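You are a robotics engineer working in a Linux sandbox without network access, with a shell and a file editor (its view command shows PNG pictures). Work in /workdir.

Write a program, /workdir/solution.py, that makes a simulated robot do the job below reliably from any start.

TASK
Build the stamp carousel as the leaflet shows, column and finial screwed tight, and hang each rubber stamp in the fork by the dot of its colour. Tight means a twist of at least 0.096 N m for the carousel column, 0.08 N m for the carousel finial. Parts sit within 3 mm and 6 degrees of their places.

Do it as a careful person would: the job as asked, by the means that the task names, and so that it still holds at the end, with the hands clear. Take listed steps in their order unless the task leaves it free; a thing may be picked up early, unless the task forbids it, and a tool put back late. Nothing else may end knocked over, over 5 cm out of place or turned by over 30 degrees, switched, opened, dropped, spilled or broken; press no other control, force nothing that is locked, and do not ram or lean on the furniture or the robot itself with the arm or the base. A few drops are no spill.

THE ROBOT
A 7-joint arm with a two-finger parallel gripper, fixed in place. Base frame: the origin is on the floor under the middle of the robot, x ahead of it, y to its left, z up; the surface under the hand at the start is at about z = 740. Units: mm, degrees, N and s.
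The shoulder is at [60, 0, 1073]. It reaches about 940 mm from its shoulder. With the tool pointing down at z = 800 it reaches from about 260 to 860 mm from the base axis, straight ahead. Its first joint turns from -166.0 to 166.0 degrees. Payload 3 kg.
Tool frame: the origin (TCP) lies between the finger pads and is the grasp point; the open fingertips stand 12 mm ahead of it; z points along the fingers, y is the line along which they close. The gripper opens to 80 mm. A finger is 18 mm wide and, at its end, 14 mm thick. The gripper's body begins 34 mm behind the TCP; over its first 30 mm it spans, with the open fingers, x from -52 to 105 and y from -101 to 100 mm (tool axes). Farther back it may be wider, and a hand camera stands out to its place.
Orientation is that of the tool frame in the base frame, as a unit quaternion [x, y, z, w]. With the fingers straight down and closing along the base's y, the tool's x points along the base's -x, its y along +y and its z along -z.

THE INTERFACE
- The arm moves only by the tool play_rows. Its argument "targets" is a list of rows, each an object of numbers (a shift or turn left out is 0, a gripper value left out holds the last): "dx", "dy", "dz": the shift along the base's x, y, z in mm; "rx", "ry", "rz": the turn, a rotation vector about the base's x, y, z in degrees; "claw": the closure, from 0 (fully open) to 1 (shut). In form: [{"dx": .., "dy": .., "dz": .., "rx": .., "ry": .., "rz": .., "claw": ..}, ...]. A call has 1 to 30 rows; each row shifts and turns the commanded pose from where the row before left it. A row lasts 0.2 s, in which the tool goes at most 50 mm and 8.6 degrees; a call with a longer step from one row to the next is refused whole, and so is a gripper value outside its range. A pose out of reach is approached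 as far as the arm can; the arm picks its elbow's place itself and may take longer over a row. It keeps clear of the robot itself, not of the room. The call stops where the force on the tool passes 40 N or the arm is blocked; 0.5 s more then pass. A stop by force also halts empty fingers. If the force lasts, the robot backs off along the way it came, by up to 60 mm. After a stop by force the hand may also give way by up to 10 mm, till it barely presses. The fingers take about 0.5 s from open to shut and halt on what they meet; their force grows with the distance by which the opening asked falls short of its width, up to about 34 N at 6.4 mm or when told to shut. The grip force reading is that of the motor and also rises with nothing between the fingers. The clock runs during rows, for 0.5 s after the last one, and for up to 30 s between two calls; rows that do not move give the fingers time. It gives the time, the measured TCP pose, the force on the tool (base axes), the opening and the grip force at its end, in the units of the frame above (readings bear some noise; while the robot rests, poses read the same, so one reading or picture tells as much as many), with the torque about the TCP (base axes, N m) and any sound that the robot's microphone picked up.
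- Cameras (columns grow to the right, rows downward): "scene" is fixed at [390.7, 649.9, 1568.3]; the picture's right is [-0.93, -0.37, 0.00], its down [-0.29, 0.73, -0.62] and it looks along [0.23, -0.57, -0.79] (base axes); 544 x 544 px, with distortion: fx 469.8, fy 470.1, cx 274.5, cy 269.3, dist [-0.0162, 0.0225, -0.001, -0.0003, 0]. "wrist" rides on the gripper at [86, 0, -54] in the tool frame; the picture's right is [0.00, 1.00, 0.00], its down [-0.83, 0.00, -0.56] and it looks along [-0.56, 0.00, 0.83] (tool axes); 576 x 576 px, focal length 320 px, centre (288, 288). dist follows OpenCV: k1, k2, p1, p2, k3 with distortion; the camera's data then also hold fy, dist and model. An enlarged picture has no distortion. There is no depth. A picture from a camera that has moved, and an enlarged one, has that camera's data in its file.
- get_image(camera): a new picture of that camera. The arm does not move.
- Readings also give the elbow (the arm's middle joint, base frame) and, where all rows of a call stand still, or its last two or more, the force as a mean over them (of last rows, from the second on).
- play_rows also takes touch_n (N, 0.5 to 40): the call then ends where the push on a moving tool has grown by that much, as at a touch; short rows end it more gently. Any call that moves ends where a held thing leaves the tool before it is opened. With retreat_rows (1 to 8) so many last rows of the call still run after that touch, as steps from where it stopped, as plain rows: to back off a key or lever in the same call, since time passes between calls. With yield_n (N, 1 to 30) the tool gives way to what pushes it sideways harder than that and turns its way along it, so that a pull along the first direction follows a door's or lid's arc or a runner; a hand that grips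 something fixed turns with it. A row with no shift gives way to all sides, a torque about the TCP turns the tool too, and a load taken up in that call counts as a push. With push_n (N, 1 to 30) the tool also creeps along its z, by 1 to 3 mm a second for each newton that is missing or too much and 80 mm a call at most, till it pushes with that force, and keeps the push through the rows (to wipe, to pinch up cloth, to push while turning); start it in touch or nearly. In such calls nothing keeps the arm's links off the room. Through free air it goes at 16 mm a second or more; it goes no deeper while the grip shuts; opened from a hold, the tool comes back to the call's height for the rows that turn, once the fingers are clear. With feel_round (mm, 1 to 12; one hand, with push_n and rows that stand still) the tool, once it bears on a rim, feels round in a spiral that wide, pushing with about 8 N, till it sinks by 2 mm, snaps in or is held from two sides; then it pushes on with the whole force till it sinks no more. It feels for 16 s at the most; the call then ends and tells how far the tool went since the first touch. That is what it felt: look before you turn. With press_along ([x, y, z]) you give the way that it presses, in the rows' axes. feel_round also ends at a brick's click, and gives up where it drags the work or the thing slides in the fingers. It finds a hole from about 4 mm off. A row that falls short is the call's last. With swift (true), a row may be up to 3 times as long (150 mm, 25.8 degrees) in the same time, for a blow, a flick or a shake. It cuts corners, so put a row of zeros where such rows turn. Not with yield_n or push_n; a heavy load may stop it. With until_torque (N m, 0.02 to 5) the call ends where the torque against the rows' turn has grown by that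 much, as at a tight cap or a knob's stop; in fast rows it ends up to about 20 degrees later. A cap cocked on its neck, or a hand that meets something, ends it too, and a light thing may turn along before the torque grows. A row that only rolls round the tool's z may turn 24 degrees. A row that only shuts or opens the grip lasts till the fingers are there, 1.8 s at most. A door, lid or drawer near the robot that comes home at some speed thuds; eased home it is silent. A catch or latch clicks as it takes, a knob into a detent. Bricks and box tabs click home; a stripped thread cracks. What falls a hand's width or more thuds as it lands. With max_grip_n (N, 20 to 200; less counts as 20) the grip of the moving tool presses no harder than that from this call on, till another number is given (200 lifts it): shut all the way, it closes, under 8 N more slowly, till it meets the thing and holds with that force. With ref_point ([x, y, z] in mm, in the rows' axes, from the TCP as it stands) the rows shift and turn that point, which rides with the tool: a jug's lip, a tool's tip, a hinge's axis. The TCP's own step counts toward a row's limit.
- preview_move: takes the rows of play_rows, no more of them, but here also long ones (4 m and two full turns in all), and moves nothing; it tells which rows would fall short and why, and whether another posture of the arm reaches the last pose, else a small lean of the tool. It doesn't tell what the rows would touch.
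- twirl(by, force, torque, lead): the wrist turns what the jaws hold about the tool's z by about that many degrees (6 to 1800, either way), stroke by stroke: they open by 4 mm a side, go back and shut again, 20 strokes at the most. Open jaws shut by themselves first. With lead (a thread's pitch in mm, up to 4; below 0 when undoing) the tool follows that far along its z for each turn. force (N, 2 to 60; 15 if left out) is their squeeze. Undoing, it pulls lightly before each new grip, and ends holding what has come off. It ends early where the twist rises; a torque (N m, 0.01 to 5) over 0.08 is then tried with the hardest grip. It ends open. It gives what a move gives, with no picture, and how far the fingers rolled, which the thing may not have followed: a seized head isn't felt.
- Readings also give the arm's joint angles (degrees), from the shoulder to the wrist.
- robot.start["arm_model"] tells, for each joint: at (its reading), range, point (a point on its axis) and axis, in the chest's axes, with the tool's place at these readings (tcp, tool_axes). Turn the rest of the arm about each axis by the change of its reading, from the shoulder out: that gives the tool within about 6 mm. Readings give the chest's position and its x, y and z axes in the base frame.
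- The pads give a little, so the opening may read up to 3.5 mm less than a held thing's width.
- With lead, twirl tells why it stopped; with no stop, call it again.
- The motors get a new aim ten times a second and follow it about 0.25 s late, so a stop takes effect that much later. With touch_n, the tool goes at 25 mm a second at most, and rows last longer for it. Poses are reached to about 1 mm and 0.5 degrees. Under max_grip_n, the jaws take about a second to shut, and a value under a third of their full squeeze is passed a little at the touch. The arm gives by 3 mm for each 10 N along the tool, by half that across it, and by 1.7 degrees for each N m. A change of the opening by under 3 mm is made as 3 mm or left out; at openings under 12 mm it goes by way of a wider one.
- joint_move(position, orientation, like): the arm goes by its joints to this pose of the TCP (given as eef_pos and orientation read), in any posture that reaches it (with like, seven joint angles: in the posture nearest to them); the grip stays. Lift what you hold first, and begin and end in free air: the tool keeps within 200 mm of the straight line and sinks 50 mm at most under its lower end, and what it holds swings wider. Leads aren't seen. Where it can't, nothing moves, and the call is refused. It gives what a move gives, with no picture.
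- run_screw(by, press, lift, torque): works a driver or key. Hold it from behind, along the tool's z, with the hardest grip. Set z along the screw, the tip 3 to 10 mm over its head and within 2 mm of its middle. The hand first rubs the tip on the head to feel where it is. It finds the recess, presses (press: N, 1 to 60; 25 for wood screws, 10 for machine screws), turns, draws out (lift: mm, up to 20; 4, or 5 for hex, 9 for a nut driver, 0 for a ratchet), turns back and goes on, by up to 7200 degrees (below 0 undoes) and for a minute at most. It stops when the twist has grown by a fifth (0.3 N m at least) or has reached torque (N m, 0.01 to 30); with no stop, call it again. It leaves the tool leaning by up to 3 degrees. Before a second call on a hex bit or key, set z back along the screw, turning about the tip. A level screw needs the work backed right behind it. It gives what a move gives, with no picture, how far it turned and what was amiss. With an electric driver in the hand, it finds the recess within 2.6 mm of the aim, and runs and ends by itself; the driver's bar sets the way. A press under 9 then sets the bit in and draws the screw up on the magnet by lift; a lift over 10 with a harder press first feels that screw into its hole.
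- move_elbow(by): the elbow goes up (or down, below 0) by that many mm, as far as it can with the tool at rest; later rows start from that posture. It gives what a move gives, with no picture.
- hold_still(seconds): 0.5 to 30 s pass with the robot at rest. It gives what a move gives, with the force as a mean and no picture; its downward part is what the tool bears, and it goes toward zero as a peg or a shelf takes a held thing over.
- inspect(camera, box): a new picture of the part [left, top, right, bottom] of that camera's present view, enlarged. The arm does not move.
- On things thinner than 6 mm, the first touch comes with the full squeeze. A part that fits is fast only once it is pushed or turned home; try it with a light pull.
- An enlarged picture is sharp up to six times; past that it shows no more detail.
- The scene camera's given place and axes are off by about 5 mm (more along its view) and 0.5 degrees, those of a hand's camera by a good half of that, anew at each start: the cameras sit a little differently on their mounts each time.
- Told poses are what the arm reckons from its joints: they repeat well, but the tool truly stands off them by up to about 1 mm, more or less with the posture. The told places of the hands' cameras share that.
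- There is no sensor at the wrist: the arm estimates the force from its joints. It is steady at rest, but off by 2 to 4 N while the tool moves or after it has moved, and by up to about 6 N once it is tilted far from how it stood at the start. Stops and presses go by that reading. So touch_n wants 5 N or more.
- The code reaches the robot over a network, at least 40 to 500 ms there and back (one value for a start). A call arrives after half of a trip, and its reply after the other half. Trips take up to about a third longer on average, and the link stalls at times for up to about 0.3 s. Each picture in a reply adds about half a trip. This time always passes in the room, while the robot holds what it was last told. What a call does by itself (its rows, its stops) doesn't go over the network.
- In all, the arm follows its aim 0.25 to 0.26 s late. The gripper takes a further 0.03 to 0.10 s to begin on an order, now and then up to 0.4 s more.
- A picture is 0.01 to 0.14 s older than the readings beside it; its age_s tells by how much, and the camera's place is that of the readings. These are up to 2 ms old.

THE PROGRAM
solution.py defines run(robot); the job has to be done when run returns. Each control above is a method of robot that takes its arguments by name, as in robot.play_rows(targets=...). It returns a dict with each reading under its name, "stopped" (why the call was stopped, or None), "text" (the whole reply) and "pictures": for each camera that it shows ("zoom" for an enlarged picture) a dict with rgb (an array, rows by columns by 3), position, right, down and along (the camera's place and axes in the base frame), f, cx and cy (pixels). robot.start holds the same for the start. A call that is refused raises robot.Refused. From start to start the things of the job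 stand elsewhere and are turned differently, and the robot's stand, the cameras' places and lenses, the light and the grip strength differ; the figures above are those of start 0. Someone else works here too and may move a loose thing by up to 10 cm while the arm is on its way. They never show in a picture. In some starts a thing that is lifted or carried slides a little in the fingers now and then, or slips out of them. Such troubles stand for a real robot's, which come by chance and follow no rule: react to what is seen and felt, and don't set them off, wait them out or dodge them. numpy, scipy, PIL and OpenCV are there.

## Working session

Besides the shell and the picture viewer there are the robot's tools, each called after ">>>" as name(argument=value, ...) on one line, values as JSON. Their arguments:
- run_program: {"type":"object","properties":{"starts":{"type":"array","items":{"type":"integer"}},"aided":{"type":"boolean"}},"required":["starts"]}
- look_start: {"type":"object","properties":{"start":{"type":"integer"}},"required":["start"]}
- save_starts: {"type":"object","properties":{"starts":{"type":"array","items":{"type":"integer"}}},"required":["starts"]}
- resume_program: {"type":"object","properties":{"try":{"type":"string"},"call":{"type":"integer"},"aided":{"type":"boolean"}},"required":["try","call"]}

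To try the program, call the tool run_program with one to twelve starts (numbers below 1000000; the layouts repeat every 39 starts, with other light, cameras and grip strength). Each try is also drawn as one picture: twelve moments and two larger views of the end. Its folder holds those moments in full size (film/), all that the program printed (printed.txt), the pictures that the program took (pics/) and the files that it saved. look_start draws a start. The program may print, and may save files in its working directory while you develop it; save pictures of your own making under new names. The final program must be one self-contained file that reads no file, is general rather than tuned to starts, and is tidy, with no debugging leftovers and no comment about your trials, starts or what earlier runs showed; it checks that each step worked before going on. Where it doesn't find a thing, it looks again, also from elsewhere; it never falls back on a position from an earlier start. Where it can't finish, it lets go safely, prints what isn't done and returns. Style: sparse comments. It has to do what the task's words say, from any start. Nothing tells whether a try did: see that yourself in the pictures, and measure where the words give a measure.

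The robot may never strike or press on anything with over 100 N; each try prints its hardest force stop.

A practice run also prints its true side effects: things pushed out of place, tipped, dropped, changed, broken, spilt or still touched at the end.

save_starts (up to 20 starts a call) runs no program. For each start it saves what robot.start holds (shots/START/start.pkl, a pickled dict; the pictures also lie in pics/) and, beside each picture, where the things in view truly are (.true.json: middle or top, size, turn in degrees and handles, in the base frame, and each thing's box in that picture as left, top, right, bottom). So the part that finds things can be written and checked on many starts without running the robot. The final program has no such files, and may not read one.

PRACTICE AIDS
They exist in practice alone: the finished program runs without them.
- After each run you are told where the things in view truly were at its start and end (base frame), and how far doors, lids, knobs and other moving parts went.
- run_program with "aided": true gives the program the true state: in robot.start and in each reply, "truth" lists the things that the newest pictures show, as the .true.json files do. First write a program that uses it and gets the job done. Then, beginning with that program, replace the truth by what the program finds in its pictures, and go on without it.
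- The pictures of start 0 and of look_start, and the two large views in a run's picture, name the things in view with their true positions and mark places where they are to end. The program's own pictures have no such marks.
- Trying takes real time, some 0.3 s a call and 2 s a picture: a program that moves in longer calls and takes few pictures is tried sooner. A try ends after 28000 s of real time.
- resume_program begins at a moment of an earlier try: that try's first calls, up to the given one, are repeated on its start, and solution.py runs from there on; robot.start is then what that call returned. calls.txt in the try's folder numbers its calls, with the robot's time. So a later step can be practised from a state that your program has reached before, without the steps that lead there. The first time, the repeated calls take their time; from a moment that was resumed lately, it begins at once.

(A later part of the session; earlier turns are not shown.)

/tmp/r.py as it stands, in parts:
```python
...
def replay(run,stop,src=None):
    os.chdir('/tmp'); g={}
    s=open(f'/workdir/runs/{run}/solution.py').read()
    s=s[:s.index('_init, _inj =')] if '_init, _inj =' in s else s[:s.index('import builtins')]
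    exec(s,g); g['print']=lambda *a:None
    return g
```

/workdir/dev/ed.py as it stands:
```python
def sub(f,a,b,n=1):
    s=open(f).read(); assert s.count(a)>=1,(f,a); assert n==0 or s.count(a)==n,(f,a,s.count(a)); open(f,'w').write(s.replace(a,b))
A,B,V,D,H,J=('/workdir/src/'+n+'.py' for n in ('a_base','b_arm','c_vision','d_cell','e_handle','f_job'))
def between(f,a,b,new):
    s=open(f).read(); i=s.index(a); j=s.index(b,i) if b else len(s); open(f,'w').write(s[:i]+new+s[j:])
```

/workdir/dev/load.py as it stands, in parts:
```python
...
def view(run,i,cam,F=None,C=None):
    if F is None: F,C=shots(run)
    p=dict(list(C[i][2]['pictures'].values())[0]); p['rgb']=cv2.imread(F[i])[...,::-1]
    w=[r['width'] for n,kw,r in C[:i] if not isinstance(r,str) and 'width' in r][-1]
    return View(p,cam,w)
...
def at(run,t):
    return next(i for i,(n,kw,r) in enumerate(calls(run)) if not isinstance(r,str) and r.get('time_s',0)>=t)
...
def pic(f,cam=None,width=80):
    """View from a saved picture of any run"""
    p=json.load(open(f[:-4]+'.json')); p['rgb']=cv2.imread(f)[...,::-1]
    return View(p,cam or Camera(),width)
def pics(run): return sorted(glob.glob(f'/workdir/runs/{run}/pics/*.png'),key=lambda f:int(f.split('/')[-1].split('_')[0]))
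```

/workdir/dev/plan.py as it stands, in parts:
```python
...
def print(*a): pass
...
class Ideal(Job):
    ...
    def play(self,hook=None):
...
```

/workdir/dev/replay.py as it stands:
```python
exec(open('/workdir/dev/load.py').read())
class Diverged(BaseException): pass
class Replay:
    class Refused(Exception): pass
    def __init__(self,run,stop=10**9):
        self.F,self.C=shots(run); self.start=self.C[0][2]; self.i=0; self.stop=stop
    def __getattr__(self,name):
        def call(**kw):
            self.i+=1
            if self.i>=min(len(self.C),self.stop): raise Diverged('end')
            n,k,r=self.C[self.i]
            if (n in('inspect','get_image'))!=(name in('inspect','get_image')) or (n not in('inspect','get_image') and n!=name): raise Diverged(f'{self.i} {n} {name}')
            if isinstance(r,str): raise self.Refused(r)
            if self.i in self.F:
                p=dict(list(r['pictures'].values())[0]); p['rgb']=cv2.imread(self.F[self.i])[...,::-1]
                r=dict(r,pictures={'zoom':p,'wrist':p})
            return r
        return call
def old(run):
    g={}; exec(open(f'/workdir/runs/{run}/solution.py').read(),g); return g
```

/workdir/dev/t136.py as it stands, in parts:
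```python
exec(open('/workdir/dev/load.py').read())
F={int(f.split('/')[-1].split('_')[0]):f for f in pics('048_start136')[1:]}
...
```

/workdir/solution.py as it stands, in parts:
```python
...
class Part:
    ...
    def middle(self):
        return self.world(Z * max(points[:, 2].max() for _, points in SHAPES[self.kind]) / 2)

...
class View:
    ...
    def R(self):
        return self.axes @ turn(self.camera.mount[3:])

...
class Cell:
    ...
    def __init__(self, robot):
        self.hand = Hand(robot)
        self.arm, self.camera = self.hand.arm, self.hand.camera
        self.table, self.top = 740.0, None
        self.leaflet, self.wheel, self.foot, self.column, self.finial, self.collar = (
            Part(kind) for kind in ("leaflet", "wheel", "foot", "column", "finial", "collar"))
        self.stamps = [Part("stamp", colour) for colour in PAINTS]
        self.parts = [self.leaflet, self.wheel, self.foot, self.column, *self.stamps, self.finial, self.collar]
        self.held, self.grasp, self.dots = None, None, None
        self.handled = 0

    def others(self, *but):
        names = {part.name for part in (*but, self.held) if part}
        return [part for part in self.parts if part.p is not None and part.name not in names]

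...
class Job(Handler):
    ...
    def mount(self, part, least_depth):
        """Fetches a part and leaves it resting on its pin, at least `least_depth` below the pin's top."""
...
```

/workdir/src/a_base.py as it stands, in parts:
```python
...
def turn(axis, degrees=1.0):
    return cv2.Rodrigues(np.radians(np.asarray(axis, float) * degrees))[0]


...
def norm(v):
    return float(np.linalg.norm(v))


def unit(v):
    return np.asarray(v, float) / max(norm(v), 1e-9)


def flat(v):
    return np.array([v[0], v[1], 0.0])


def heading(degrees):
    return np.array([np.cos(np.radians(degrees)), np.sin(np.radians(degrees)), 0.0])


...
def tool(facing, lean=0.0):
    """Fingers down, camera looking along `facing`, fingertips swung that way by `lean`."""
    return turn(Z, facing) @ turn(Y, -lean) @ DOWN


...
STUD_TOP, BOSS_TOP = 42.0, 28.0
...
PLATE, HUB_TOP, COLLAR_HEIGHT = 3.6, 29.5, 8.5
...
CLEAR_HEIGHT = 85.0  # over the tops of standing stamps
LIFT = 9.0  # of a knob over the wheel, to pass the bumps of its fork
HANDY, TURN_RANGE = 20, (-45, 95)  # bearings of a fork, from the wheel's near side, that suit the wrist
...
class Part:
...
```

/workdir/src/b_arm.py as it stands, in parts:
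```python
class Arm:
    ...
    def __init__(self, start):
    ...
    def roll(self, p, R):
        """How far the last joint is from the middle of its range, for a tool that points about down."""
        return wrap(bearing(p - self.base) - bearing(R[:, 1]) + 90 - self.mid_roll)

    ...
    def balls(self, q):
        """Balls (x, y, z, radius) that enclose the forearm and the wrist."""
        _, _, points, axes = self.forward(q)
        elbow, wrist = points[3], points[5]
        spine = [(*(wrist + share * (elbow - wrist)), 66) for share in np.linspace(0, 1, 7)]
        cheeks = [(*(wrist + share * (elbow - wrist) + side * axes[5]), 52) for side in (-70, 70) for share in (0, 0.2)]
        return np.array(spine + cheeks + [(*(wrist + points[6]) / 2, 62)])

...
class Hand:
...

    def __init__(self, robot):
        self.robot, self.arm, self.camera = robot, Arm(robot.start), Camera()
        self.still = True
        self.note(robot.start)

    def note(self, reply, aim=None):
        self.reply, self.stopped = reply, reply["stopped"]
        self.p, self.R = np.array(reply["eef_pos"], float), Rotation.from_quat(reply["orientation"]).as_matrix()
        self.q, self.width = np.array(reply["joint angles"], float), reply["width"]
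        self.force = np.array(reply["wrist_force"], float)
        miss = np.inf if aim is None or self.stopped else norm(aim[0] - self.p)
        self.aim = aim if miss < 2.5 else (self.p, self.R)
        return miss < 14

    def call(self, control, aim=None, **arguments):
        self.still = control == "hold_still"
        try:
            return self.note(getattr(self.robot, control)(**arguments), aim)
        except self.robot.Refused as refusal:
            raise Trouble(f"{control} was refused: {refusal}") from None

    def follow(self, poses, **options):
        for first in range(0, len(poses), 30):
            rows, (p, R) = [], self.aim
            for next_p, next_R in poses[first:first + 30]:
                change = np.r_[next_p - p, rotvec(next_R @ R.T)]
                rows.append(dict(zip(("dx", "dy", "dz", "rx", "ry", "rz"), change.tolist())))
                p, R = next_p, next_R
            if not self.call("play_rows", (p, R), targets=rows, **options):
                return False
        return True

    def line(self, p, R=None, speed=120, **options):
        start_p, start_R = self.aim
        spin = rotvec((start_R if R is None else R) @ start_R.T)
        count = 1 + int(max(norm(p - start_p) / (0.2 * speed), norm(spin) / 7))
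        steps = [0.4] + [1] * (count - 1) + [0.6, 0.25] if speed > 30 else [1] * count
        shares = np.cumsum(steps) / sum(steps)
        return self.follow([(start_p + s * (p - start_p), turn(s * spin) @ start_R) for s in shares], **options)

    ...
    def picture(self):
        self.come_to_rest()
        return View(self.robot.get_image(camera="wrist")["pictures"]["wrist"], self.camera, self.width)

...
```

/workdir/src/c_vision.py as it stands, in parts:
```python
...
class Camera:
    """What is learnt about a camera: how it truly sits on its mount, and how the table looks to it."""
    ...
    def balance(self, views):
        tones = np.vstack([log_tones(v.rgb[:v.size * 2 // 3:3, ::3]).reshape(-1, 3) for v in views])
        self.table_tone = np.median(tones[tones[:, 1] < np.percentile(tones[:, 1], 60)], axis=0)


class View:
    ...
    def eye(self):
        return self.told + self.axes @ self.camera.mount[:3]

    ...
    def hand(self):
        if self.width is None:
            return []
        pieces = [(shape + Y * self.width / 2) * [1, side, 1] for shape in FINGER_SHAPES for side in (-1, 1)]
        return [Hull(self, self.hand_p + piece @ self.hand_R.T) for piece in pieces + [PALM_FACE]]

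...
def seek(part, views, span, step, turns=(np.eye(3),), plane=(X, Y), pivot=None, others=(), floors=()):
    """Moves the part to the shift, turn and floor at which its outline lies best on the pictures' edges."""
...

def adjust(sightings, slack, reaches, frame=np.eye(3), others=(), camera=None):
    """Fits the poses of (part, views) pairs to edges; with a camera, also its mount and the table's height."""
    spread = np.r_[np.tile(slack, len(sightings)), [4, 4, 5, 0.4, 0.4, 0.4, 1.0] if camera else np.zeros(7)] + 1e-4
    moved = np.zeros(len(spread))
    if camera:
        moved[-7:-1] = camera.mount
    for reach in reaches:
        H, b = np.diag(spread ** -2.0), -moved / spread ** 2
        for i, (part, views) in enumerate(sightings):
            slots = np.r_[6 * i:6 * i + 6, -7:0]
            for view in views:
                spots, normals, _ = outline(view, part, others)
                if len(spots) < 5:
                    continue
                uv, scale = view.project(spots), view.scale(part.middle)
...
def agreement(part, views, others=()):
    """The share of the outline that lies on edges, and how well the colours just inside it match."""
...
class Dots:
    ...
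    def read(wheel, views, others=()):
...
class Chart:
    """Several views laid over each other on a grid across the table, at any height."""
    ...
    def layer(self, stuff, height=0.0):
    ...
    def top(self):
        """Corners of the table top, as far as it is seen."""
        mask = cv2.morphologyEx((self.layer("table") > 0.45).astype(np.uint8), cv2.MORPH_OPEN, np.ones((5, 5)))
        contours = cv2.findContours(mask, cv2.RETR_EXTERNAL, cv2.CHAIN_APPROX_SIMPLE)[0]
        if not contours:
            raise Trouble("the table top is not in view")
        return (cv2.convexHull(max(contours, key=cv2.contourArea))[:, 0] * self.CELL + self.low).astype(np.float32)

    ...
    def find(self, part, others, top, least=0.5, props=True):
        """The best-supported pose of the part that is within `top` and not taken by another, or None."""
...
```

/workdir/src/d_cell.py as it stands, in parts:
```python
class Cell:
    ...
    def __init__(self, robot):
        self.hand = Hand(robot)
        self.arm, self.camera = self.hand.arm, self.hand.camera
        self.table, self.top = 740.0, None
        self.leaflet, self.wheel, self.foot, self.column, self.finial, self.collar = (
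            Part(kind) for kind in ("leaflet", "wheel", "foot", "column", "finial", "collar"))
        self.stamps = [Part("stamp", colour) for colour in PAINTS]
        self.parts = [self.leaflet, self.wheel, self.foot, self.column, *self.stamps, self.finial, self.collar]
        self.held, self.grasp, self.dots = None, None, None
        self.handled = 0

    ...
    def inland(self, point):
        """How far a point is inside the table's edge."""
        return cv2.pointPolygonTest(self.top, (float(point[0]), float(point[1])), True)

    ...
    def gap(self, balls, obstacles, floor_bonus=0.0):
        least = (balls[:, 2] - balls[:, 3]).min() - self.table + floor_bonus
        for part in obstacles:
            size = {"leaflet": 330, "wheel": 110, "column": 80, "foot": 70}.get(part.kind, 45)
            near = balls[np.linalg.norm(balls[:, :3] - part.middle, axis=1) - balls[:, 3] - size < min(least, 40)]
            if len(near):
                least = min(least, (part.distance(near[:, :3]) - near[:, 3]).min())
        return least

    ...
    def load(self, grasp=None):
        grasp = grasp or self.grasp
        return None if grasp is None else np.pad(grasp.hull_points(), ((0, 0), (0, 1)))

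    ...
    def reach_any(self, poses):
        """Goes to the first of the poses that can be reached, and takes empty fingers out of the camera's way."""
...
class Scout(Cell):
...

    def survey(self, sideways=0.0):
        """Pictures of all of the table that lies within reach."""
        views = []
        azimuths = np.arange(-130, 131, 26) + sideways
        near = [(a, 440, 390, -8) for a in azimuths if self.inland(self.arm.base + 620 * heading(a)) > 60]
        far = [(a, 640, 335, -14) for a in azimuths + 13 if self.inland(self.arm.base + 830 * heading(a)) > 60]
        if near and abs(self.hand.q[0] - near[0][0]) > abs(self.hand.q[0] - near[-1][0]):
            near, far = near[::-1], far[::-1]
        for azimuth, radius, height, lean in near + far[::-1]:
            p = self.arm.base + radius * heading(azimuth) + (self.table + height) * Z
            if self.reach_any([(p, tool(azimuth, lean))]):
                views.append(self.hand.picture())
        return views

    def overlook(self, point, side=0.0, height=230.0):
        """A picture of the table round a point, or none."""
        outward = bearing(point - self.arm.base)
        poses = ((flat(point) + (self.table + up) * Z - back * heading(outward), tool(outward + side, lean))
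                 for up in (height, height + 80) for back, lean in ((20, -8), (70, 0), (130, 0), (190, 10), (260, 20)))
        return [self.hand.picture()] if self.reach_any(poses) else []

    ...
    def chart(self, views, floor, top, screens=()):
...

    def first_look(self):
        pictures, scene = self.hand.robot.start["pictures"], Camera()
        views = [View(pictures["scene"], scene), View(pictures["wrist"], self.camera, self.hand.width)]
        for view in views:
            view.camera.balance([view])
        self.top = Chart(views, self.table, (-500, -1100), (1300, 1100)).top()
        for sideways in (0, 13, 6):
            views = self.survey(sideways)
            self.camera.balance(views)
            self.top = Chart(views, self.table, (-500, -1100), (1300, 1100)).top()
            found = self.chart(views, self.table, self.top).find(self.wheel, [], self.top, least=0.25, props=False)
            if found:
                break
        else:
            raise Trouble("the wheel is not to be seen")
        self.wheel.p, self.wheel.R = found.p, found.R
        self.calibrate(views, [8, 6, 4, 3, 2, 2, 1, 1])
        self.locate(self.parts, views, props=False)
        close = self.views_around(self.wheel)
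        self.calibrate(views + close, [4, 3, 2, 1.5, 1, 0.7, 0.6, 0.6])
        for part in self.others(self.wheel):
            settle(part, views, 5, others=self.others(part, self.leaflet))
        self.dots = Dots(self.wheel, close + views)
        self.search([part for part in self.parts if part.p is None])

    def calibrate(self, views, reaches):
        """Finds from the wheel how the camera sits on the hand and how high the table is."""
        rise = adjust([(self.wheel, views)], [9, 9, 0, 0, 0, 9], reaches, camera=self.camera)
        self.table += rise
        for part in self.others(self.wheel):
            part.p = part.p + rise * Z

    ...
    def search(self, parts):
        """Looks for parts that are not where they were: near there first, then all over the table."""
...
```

View /tmp/m.png

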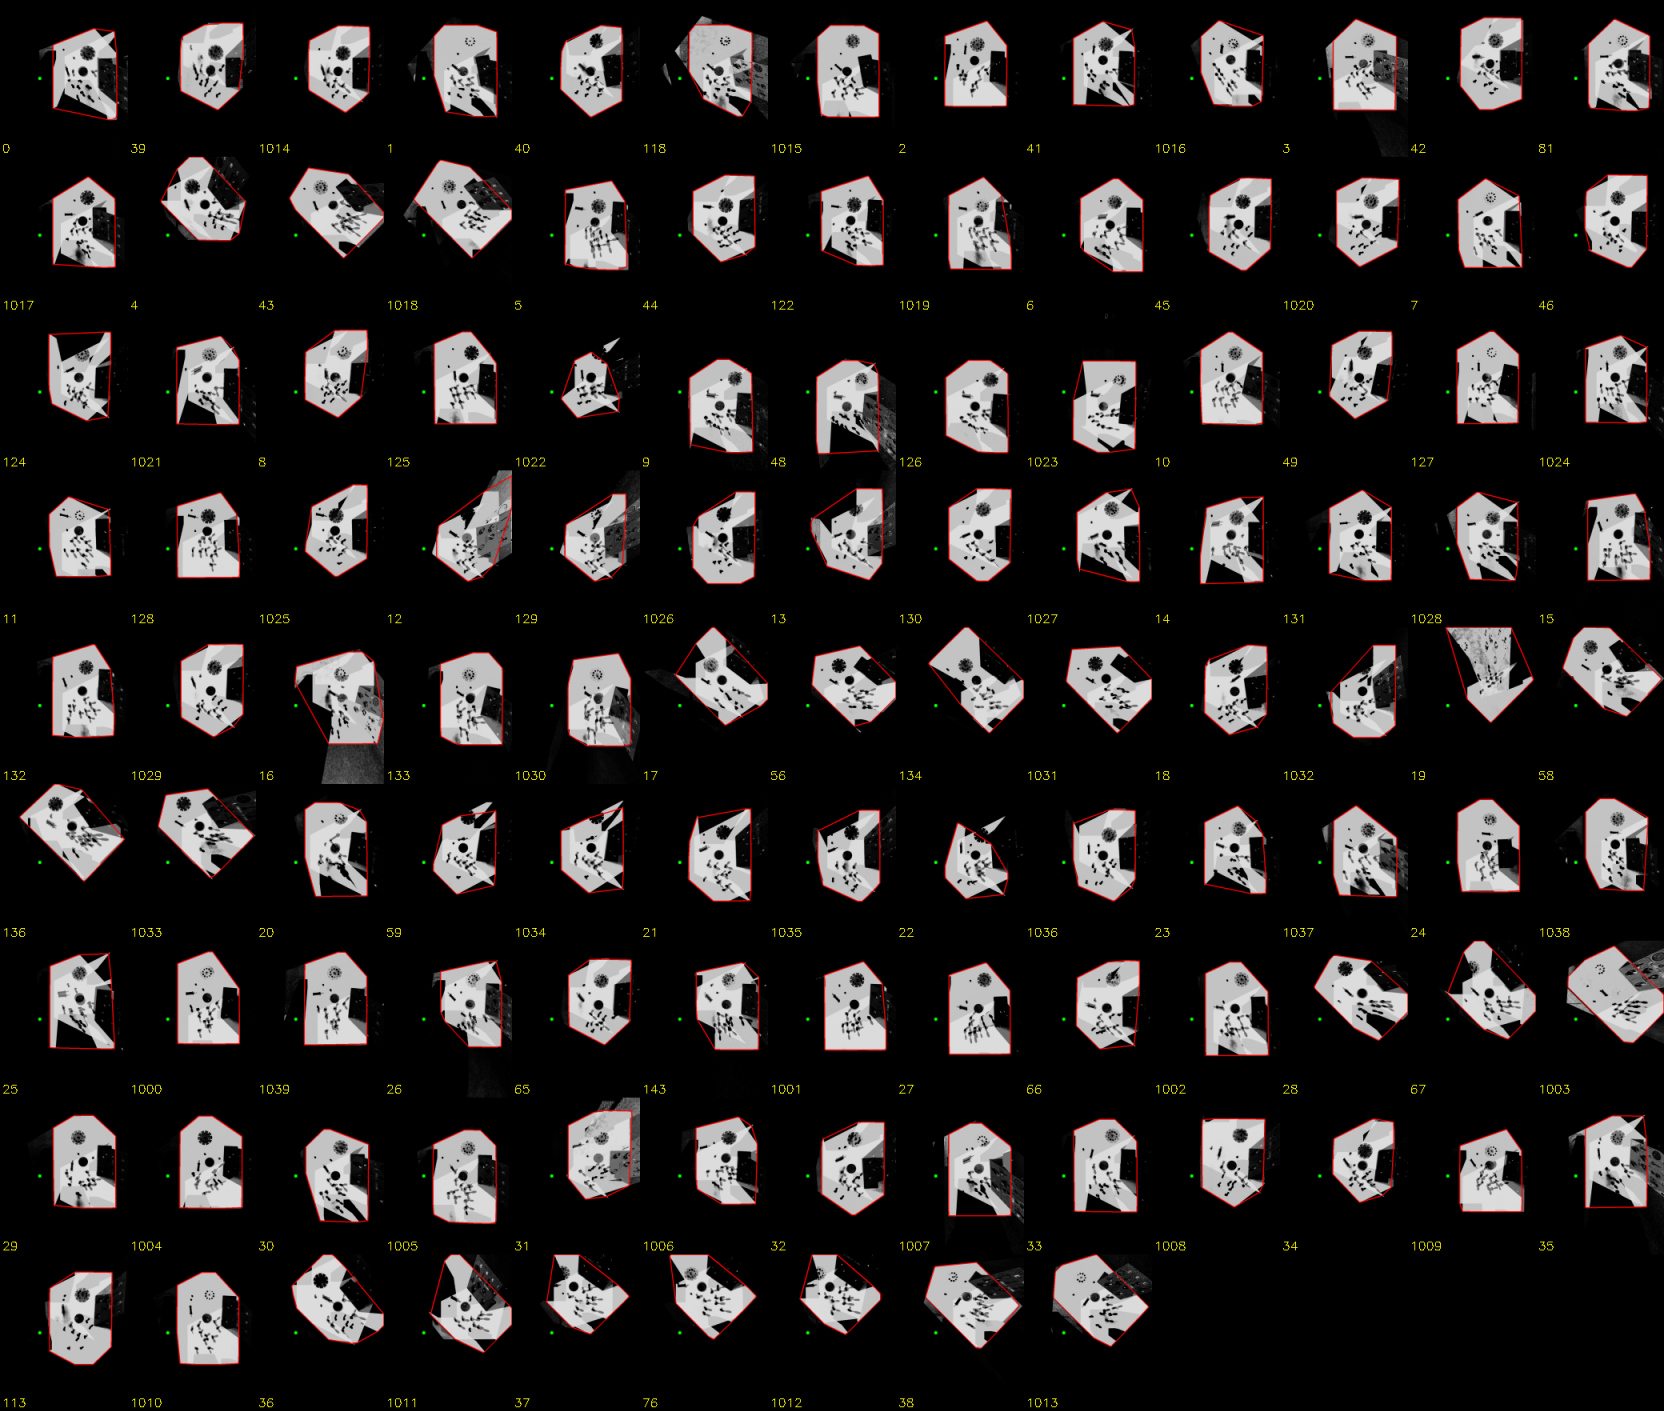

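```bash
cd /workdir && export OMP_NUM_THREADS=1 && cp dev/old/src_047/b_arm.py src/b_arm.py && python3 - <<'E'
exec(open('dev/ed.py').read())
sub(A,'''LIFT = 9.0 ''','''WALL_GAP = 110.0  # how far past the table's outer edges the room is taken to be free
LIFT = 9.0 ''')
sub(D,'''        self.table, self.top = 740.0, None
''','''        self.table, self.top, self.walls = 740.0, None, np.zeros((0, 3))
''')
sub(D,'''        least = (balls[:, 2] - balls[:, 3]).min() - self.table + floor_bonus
''','''        least = (balls[:, 2] - balls[:, 3]).min() - self.table + floor_bonus
        least = (self.walls[:, 2] - balls[:, :2] @ self.walls[:, :2].T - balls[:, 3:]).min(initial=least)
''')
between(D,'''    def survey(self, sideways=0.0):''','''    def overlook(''','''    def __init__(self, robot):
        super().__init__(robot)
        self.blocked = []

    def survey(self, sideways=0.0, taken=()):
        """Pictures of all of the table that lies within reach, apart from those already taken."""
        views, skip = [], [view.hand_p for view in taken] + self.blocked
        azimuths = np.arange(-130, 131, 26) + sideways
        near = [(a, 440, 390, -8) for a in azimuths if self.inland(self.arm.base + 620 * heading(a)) > 60]
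        far = [(a, 640, 335, -14) for a in azimuths + 13 if self.inland(self.arm.base + 830 * heading(a)) > 60]
        if near and abs(self.hand.q[0] - near[0][0]) > abs(self.hand.q[0] - near[-1][0]):
            near, far = near[::-1], far[::-1]
        for azimuth, radius, height, lean in near + far[::-1]:
            p = self.arm.base + radius * heading(azimuth) + (self.table + height) * Z
            try:
                if all(norm(p - other) > 160 for other in skip) and self.reach_any([(p, tool(azimuth, lean))]):
                    views.append(self.hand.picture())
            except Trouble:
                self.blocked.append(p)
                raise
        return views

    def trace_table(self, views):
        """Finds the table top in the pictures. A wall may stand behind any edge but those next to the robot."""
        self.camera.balance(views)
        self.top = Chart(views, self.table, (-500, -1100), (1300, 1100)).top()
        normals = np.array([unit(side[::-1] * [1, -1]) for side in np.roll(self.top, -1, 0) - self.top])
        offsets = (normals * self.top).sum(1)
        self.walls = np.c_[normals, offsets + WALL_GAP][offsets - normals @ self.arm.base[:2] > 250]

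    def explore(self, sideways):
        """Surveys the table, going only as far as the pictures have shown it to reach."""
        views = []
        while more := self.survey(sideways, views):
            views += more
            self.trace_table(views)
        return views

''')
between(D,'''        pictures, scene = self.hand.robot.start''','''            found = self.chart(views, self.table, self.top).find(self.wheel''','''        self.trace_table([View(self.hand.robot.start["pictures"]["wrist"], self.camera, self.hand.width)])
        for sideways in (0, 13, 6):
            views = self.explore(sideways)
''')
E
cat > dev/t_top.py <<'E'
exec(open('/workdir/dev/load.py').read())
import sys,os
def starts():
    seen=set()
    for f in sorted(glob.glob('/workdir/shots/*/start.pkl')):
        s=int(f.split('/')[-2]); seen.add(s); yield s,[View(pickle.load(open(f,'rb'))['pictures']['wrist'],Camera(),80)]
    for f in sorted(glob.glob('/workdir/runs/*/pics/000_wrist.png')):
        m=re.search(r'/\d+_start(\d+)/',f)
        if m and int(m[1]) not in seen: seen.add(int(m[1])); yield int(m[1]),[pic(f)]
def surveys():
    seen=set()
    for f in sorted(glob.glob('/workdir/runs/*/pics/000_wrist.png'))[::-1]:
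        m=re.search(r'/(\d+_start(\d+))/',f)
        if m and int(m[2]) not in seen:
            cam=Camera(); fs=list(itertools.takewhile(lambda f:'wrist' in f,pics(m[1])[2:]))[:12]
            vs=[pic(f,cam) for f in fs]; vs=[v for v in vs if v.hand_p[2]>1060]
            if len(vs)>3: seen.add(int(m[2])); yield int(m[2]),vs
def draw(ch,top):
    lay=ch.layer('table'); im=cv2.cvtColor(np.uint8(np.clip(lay,0,1)*255),cv2.COLOR_GRAY2BGR)
    cv2.polylines(im,[((top-ch.low)/3).astype(np.int32)],True,(0,0,255),3)
    cv2.circle(im,tuple(((np.array([60,0])-ch.low)/3).astype(int).tolist()),8,(0,255,0),-1)
    return np.ascontiguousarray(im[::-1])
for name,gen in (('a',starts),('b',surveys)):
    out={}
    for s,vs in gen():
        vs[0].camera.balance(vs); ch=Chart(vs,740,(-500,-1100),(1300,1100)); t=ch.top()
        im=cv2.resize(draw(ch,t),(112,137),interpolation=cv2.INTER_AREA); cv2.putText(im,str(s),(2,132),0,.4,(0,255,255))
        out[s]=(t,im)
    pickle.dump(out,open(f'/tmp/tops_{name}.pkl','wb')); print(len(out), 'signed areas',min(cv2.contourArea(t,True) for t,_ in out.values())/1e6,max(cv2.contourArea(t,True) for t,_ in out.values())/1e6)
    ims=[out[k][1] for k in sorted(out,key=lambda s:(s%39,s))]
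    while len(ims)%14: ims.append(ims[0]*0)
    cv2.imwrite(f'/tmp/{name}.png',np.vstack([np.hstack(ims[i:i+14]) for i in range(0,len(ims),14)]))
E
time python3 dev/t_top.py
```

```text
144 signed areas 0.3069495 0.9291195
94 signed areas 1.025802 1.168641
real	0m19.601s
user	0m19.329s
sys	0m0.700s
```

View /tmp/a.png

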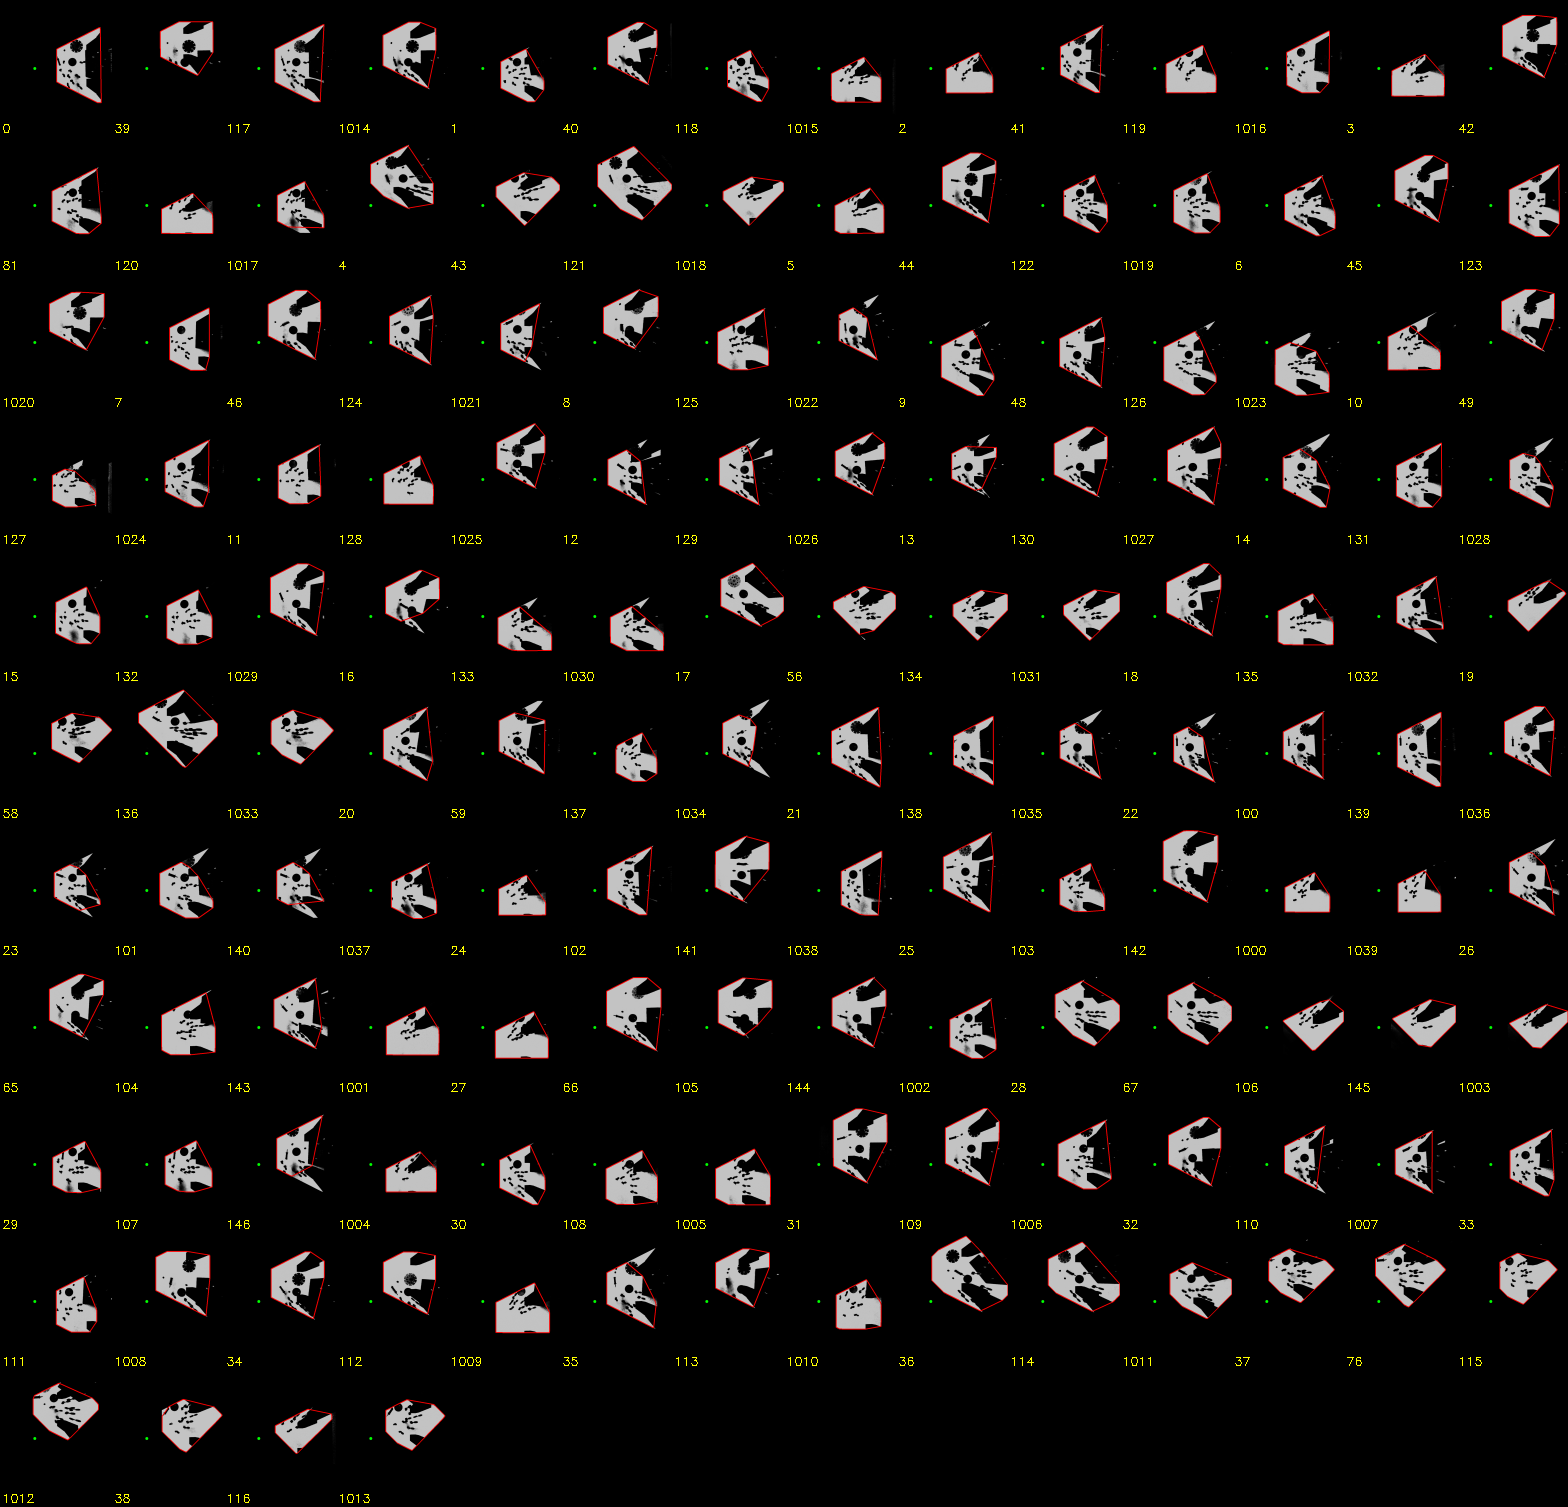

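View /tmp/b.png

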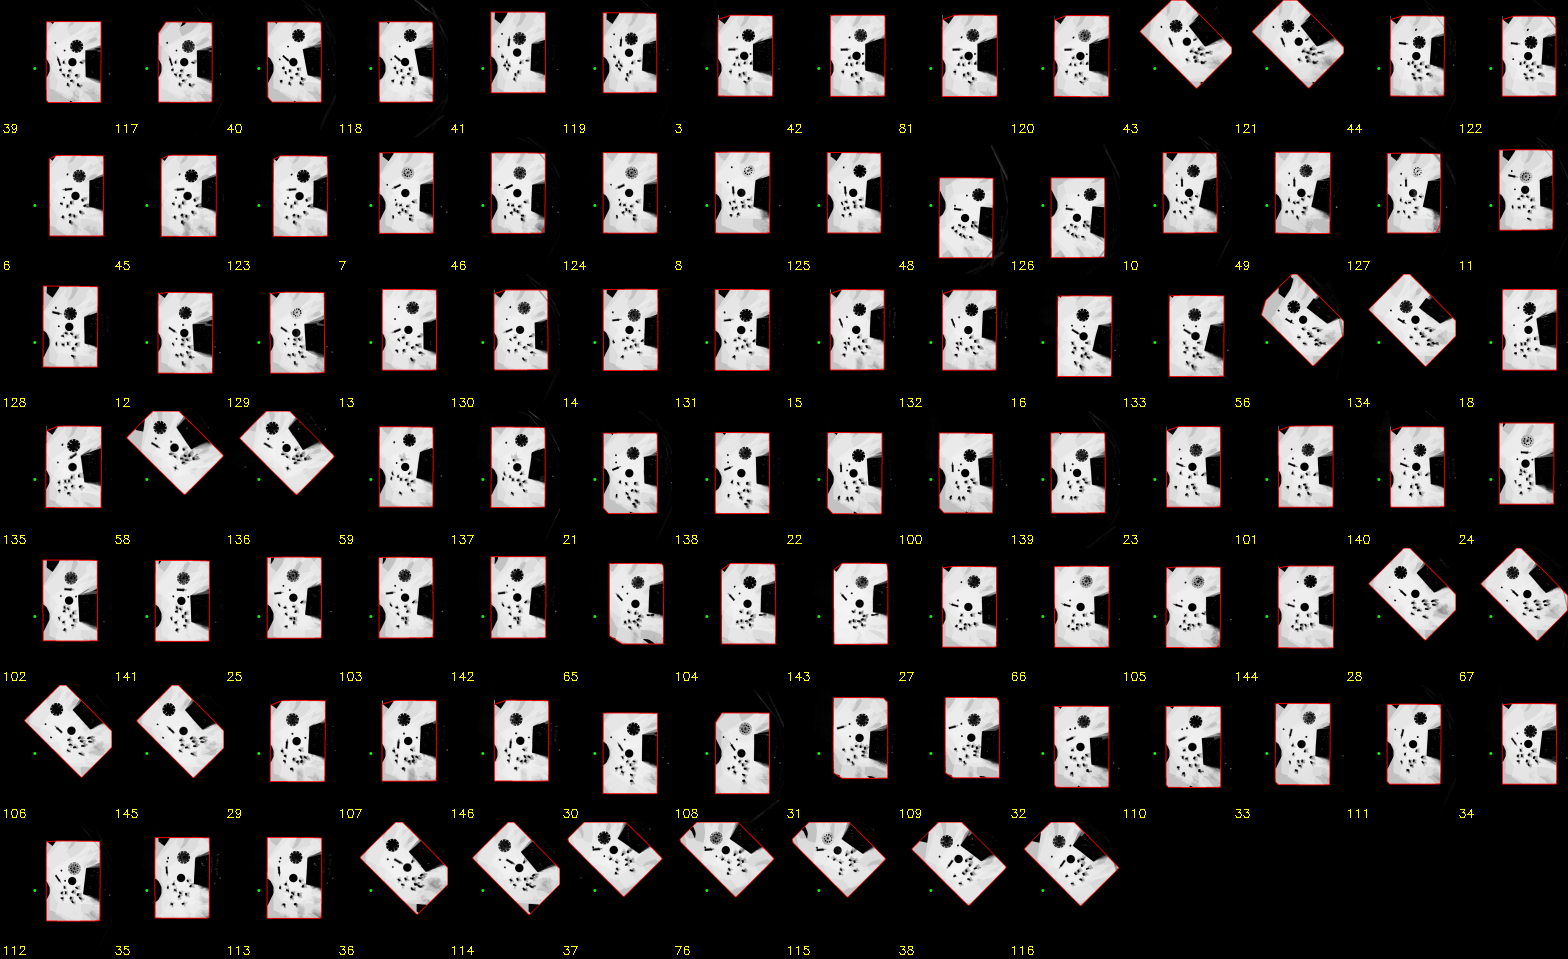

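```bash
cd /workdir && export OMP_NUM_THREADS=1 && python3 - <<'E'
exec(open('dev/ed.py').read())
sub(D,'''    def __init__(self, robot):
        super().__init__(robot)
        self.blocked = []

    def survey''','''    def survey''')
sub(D,'''        self.handled = 0
''','''        self.handled, self.blocked = 0, []
''')
E
python3 - <<'E'
exec(open('dev/load.py').read())
import collections
T=pickle.load(open('/tmp/tops_a.pkl','rb')); base=60*X; cnt=collections.Counter(); few=[]
for s,(t,_) in T.items():
    inl=lambda p:cv2.pointPolygonTest(t,(float(p[0]),float(p[1])),True)
    az=np.arange(-130,131,26)
    n=sum(inl(base+620*heading(a))>60 for a in az); f=sum(inl(base+830*heading(a))>60 for a in az+13)
    cnt[n,f]+=1
print(sorted(cnt.items()))
E
cat > dev/t_look.py <<'E'
# records every look_at of replayed dev runs: t_look.py run ...
exec(open('/workdir/dev/replay.py').read())
import sys,os,io
os.makedirs('/tmp/looks',exist_ok=True); os.chdir('/tmp/looks')
for run in sys.argv[1:]:
    src=open(f'/workdir/runs/{run}/solution.py').read().split('\nimport builtins, time')[0]
    g={'print':lambda *a:None}; exec(src,g); R=Replay(run); out=[]
    S=g['Scout']; sv,la=S.stand_views,S.look_at; last=[]
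    def stand_views(self,points):
        marks=[]; cu=self.hand.close_up
        def close_up(*a):
            v=cu(*a); marks.append(R.i); return v
        self.hand.close_up=close_up
        try: v=sv(self,points)
        finally: del self.hand.close_up
        last[:]=marks; return v
    def look_at(self,part,span=6,tip=0.2):
        pack=lambda p:(p.kind,p.colour,p.p.copy(),p.R.copy())
        before=pack(part); above=[pack(o) for o in self.others(part,self.leaflet) if o.middle[2]>part.middle[2] or (o.kind=='stamp' and o.fitted)]
        r=la(self,part,span,tip)
        out.append(dict(run=run,part=before,above=above,span=span,tip=tip,files=[R.F[i] for i in last],mount=self.camera.mount.copy(),tone=self.camera.table_tone,result=r and pack(r)))
        return r
    S.stand_views,S.look_at=stand_views,look_at
    ha=g['Job'].hang_all
    def stop(*a): raise Diverged('stamps')
    g['Job'].hang_all=stop
    try: g['run'](R)
    except Diverged as e: why=e
    pickle.dump(out,open(f'/tmp/looks/{run}.pkl','wb')); print(run,len(out),why,end=' | ',flush=True)
E
cd /workdir; (python3 dev/t_look.py $(ls runs | grep -E '^047' | head -6) $(ls runs | grep -E '^046') > /tmp/l1.txt 2>&1 &) ; time python3 dev/t_look.py $(ls runs | grep -E '^047' | tail -6) $(ls runs | grep -E '^036' | head -6); sleep 5; cat /tmp/l1.txt
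```

```text
[((1, 2), 6), ((2, 0), 7), ((2, 1), 40), ((2, 2), 33), ((2, 3), 7), ((3, 1), 6), ((3, 2), 31), ((3, 3), 12), ((4, 2), 1), ((4, 3), 1)]
047_start129 10 stamps | 047_start130 11 stamps | 047_start131 10 stamps | 047_start132 10 stamps | 047_start133 10 stamps | 047_start134 10 stamps | 036_start3 12 stamps | 036_start42 14 stamps | 036_start48 10 stamps | 036_start49 10 stamps | 036_start56 10 stamps | 036_start58 11 stamps | 047_start118 10 stamps | 047_start124 10 stamps | 047_start125 10 stamps | 047_start126 11 stamps | 047_start127 11 stamps | 047_start128 14 stamps | 046_start113 2 108 get_image joint_move | 046_start12 2 105 get_image joint_move | 046_start122 2 109 get_image joint_move | 046_start38 2 144 get_image joint_move | 046_start58 2 110 get_image play_rows | 
real	6m36.115s
user	6m33.862s
sys	0m1.470s
```

```bash
cd /workdir && export OMP_NUM_THREADS=1 && python3 - <<'E'
exec(open('dev/ed.py').read())
sub(V,'''def adjust(sightings, slack, reaches, frame=np.eye(3), others=(), camera=None):
    """Fits the poses of (part, views) pairs to edges; with a camera, also its mount and the table's height."""
    spread = np.r_[np.tile(slack, len(sightings)), [4, 4, 5, 0.4, 0.4, 0.4, 1.0] if camera else np.zeros(7)] + 1e-4
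    moved = np.zeros(len(spread))
    if camera:
        moved[-7:-1] = camera.mount
''','''def adjust(sightings, slack, reaches, frame=np.eye(3), others=(), camera=None, play=(0,) * 7):
    """Fits the poses of (part, views) pairs to edges; within `play`, also a camera's mount and the table's height."""
    spread = np.r_[np.tile(slack, len(sightings)), play] + 1e-4
    moved = np.zeros(len(spread))
    if camera:
        moved[-7:-1] = camera.mount * np.sign(play[:6])
''')
sub(D,'''        rise = adjust([(self.wheel, views)], [9, 9, 0, 0, 0, 9], reaches, camera=self.camera)
''','''        play = [4, 4, 5, 0.4, 0.4, 0.4, 1]
        rise = adjust([(self.wheel, views)], [9, 9, 0, 0, 0, 9], reaches, camera=self.camera, play=play)
''')
E
cat > dev/t_look2.py <<'E'
exec(open('/workdir/dev/load.py').read())
import sys
un=lambda t:Part(t[0],t[1]).at(t[2],t[3])
def look(L,part,above,dm,free,span=None,tip=None):
    cam=Camera(); cam.mount=L['mount']+[dm,0,0,0,0,0]; m0=cam.mount[0]
    if 'views' not in L: L['views']=[pic(f) for f in L['files']]
    views=L['views']
    for v in views: v.camera=cam
    span,tip=span or L['span'],tip or L['tip']; t=part.at(part.p)
    seek(t,views,span,span/6,[turn(Z,y) for y in (range(-15,19,3) if t.kind=='wheel' else (0,))],others=above)
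    adjust([(t,views)],[3,3,4,tip,tip,8],[4,3,2,1.5,1,.7,.6,.6],others=above,**(dict(camera=cam,play=[4,0,0,0,0,0,0]) if free else {}))
    return agreement(t,views,above)[0],t.p,cam.mount[0]-m0,t.R[2,2]
rows=[]
for f in sorted(glob.glob('/tmp/looks/0*.pkl'))[int(sys.argv[1])::2]:
    for L in pickle.load(open(f,'rb')):
        part,above=un(L['part']),[un(a) for a in L['above']]
        rows.append((L['run'],part.kind,L['result'] is not None,{(dm,free):look(L,part,above,dm,free) for dm in (0,-1,1) for free in (0,1)}))
        if L['result'] is not None:
            seen=un(L['result']); ghost=None
            if part.kind=='wheel' and not any(a.kind=='collar' and a.fitted for a in above) and not any(a.kind=='collar' and norm(flat(a.p-seen.p))<10 for a in above): ghost=Part('collar').at(seen.p+HUB_TOP*Z)
            if part.kind=='collar' and not any(a.kind=='finial' for a in above): ghost=Part('finial').at(seen.p+10*Z)
            if part.kind=='foot': ghost=Part('column').at(seen.p+BOSS_TOP*Z)
            if ghost: rows.append((L['run'],'no '+ghost.kind,False,{(sp,free):look(L,ghost,[],0,free,sp,tp) for sp,tp in ((5,3),(10,6)) for free in (0,1)}))
        L.pop('views')
pickle.dump(rows,open(f'/tmp/looks/res{sys.argv[1]}.p','wb'))
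E
(python3 dev/t_look2.py 0 > /tmp/l1.txt 2>&1 &) ; time python3 dev/t_look2.py 1; sleep 45; cat /tmp/l1.txt; cat > /tmp/rep.py <<'E'
import pickle,numpy as np
np.set_printoptions(precision=2,suppress=True,linewidth=200)
rows=sum((pickle.load(open(f'/tmp/looks/res{i}.p','rb')) for i in (0,1)),[])
for kind in ('foot','column','wheel','collar','finial'):
    R=[r[3] for r in rows if r[1]==kind and r[2]]
    print(kind,len(R))
    for k in R[0]:
        e=np.array([r[k][0] for r in R]); d=np.array([r[k][1]-r[0,0][1] for r in R])
        print('   dm %2d free %d'%k,'score min/p10/med',np.percentile(e,[0,10,50]),'xy move med/max',np.percentile(np.hypot(d[:,0],d[:,1]),[50,100]),'z',abs(d[:,2]).max().round(2),'side',np.percentile([r[k][2] for r in R],[0,50,100]))
for kind in ('no column','no collar','no finial'):
    R=[r[3] for r in rows if r[1]==kind]
    print(kind,len(R),*[(k,np.sort([r[k][0] for r in R])[-3:]) for k in R[0]])
for r in rows:
    if not r[2] and not r[1].startswith('no'): print('missed',r[0],r[1],r[3][0,0][0].round(2),r[3][0,1][0].round(2))
E
python3 /tmp/rep.py
```

```text
foot 23
   dm  0 free 0 score min/p10/med [0.75 0.85 0.94] xy move med/max [0. 0.] z 0.0 side [0. 0. 0.]
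   dm  0 free 1 score min/p10/med [0.83 0.88 0.94] xy move med/max [0.03 0.18] z 0.31 side [-0.23 -0.02  0.46]
   dm -1 free 0 score min/p10/med [0.46 0.47 0.52] xy move med/max [0.28 1.12] z 0.66 side [0. 0. 0.]
   dm -1 free 1 score min/p10/med [0.84 0.88 0.94] xy move med/max [0.03 0.18] z 0.3 side [0.77 0.98 1.45]
   dm  1 free 0 score min/p10/med [0.46 0.46 0.53] xy move med/max [0.35 1.23] z 0.63 side [0. 0. 0.]
   dm  1 free 1 score min/p10/med [0.83 0.88 0.94] xy move med/max [0.03 0.17] z 0.31 side [-1.23 -1.03 -0.54]
column 70
   dm  0 free 0 score min/p10/med [0.61 0.75 0.86] xy move med/max [0. 0.] z 0.0 side [0. 0. 0.]
   dm  0 free 1 score min/p10/med [0.83 0.85 0.88] xy move med/max [0.05 0.52] z 0.32 side [-0.47  0.03  0.41]
   dm -1 free 0 score min/p10/med [0.16 0.35 0.42] xy move med/max [1.07 2.3 ] z 2.2 side [0. 0. 0.]
   dm -1 free 1 score min/p10/med [0.82 0.85 0.88] xy move med/max [0.05 0.52] z 0.34 side [0.52 1.03 1.41]
   dm  1 free 0 score min/p10/med [0.2  0.37 0.43] xy move med/max [1.05 2.06] z 2.1 side [0. 0. 0.]
   dm  1 free 1 score min/p10/med [0.83 0.85 0.88] xy move med/max [0.05 0.52] z 0.32 side [-1.47 -0.97 -0.59]
wheel 57
   dm  0 free 0 score min/p10/med [0.89 0.92 0.96] xy move med/max [0. 0.] z 0.0 side [0. 0. 0.]
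   dm  0 free 1 score min/p10/med [0.91 0.95 0.96] xy move med/max [0.02 0.16] z 0.09 side [-0.36  0.06  0.27]
   dm -1 free 0 score min/p10/med [0.41 0.44 0.5 ] xy move med/max [0.16 0.59] z 0.37 side [0. 0. 0.]
   dm -1 free 1 score min/p10/med [0.91 0.95 0.96] xy move med/max [0.02 0.16] z 0.09 side [0.64 1.06 1.27]
   dm  1 free 0 score min/p10/med [0.4  0.43 0.54] xy move med/max [0.2  0.71] z 0.27 side [0. 0. 0.]
   dm  1 free 1 score min/p10/med [0.91 0.95 0.96] xy move med/max [0.02 0.15] z 0.09 side [-1.36 -0.94 -0.73]
collar 18
   dm  0 free 0 score min/p10/med [0.8  0.83 0.89] xy move med/max [0. 0.] z 0.0 side [0. 0. 0.]
   dm  0 free 1 score min/p10/med [0.81 0.83 0.9 ] xy move med/max [0.02 0.19] z 0.06 side [-0.28 -0.03  0.36]
   dm -1 free 0 score min/p10/med [0.47 0.54 0.6 ] xy move med/max [0.34 1.12] z 0.6 side [0. 0. 0.]
   dm -1 free 1 score min/p10/med [0.81 0.83 0.9 ] xy move med/max [0.03 0.18] z 0.06 side [0.71 0.96 1.35]
   dm  1 free 0 score min/p10/med [0.51 0.54 0.59] xy move med/max [0.35 0.96] z 0.94 side [0. 0. 0.]
   dm  1 free 1 score min/p10/med [0.81 0.83 0.89] xy move med/max [0.03 0.19] z 0.09 side [-1.28 -1.03 -0.64]
finial 36
   dm  0 free 0 score min/p10/med [0.77 0.84 0.91] xy move med/max [0. 0.] z 0.0 side [0. 0. 0.]
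   dm  0 free 1 score min/p10/med [0.85 0.86 0.93] xy move med/max [0.11 0.47] z 0.14 side [-0.24  0.06  0.34]
   dm -1 free 0 score min/p10/med [0.39 0.43 0.5 ] xy move med/max [0.91 1.83] z 1.43 side [0. 0. 0.]
   dm -1 free 1 score min/p10/med [0.85 0.86 0.93] xy move med/max [0.11 0.47] z 0.14 side [0.77 1.05 1.34]
   dm  1 free 0 score min/p10/med [0.41 0.45 0.51] xy move med/max [0.89 1.42] z 0.61 side [0. 0. 0.]
   dm  1 free 1 score min/p10/med [0.85 0.86 0.93] xy move med/max [0.11 0.48] z 0.14 side [-1.24 -0.94 -0.65]
no column 23 ((5, 0), array([0.36, 0.38, 0.43])) ((5, 1), array([0.36, 0.38, 0.42])) ((10, 0), array([0.37, 0.37, 0.43])) ((10, 1), array([0.36, 0.37, 0.42]))
no collar 39 ((5, 0), array([0.48, 0.48, 0.51])) ((5, 1), array([0.49, 0.5 , 0.5 ])) ((10, 0), array([0.48, 0.49, 0.49])) ((10, 1), array([0.49, 0.5 , 0.51]))
no finial 18 ((5, 0), array([0.45, 0.45, 0.46])) ((5, 1), array([0.45, 0.46, 0.46])) ((10, 0), array([0.42, 0.44, 0.44])) ((10, 1), array([0.43, 0.45, 0.45]))
real	1m24.367s
user	1m22.225s
sys	0m0.983s
```

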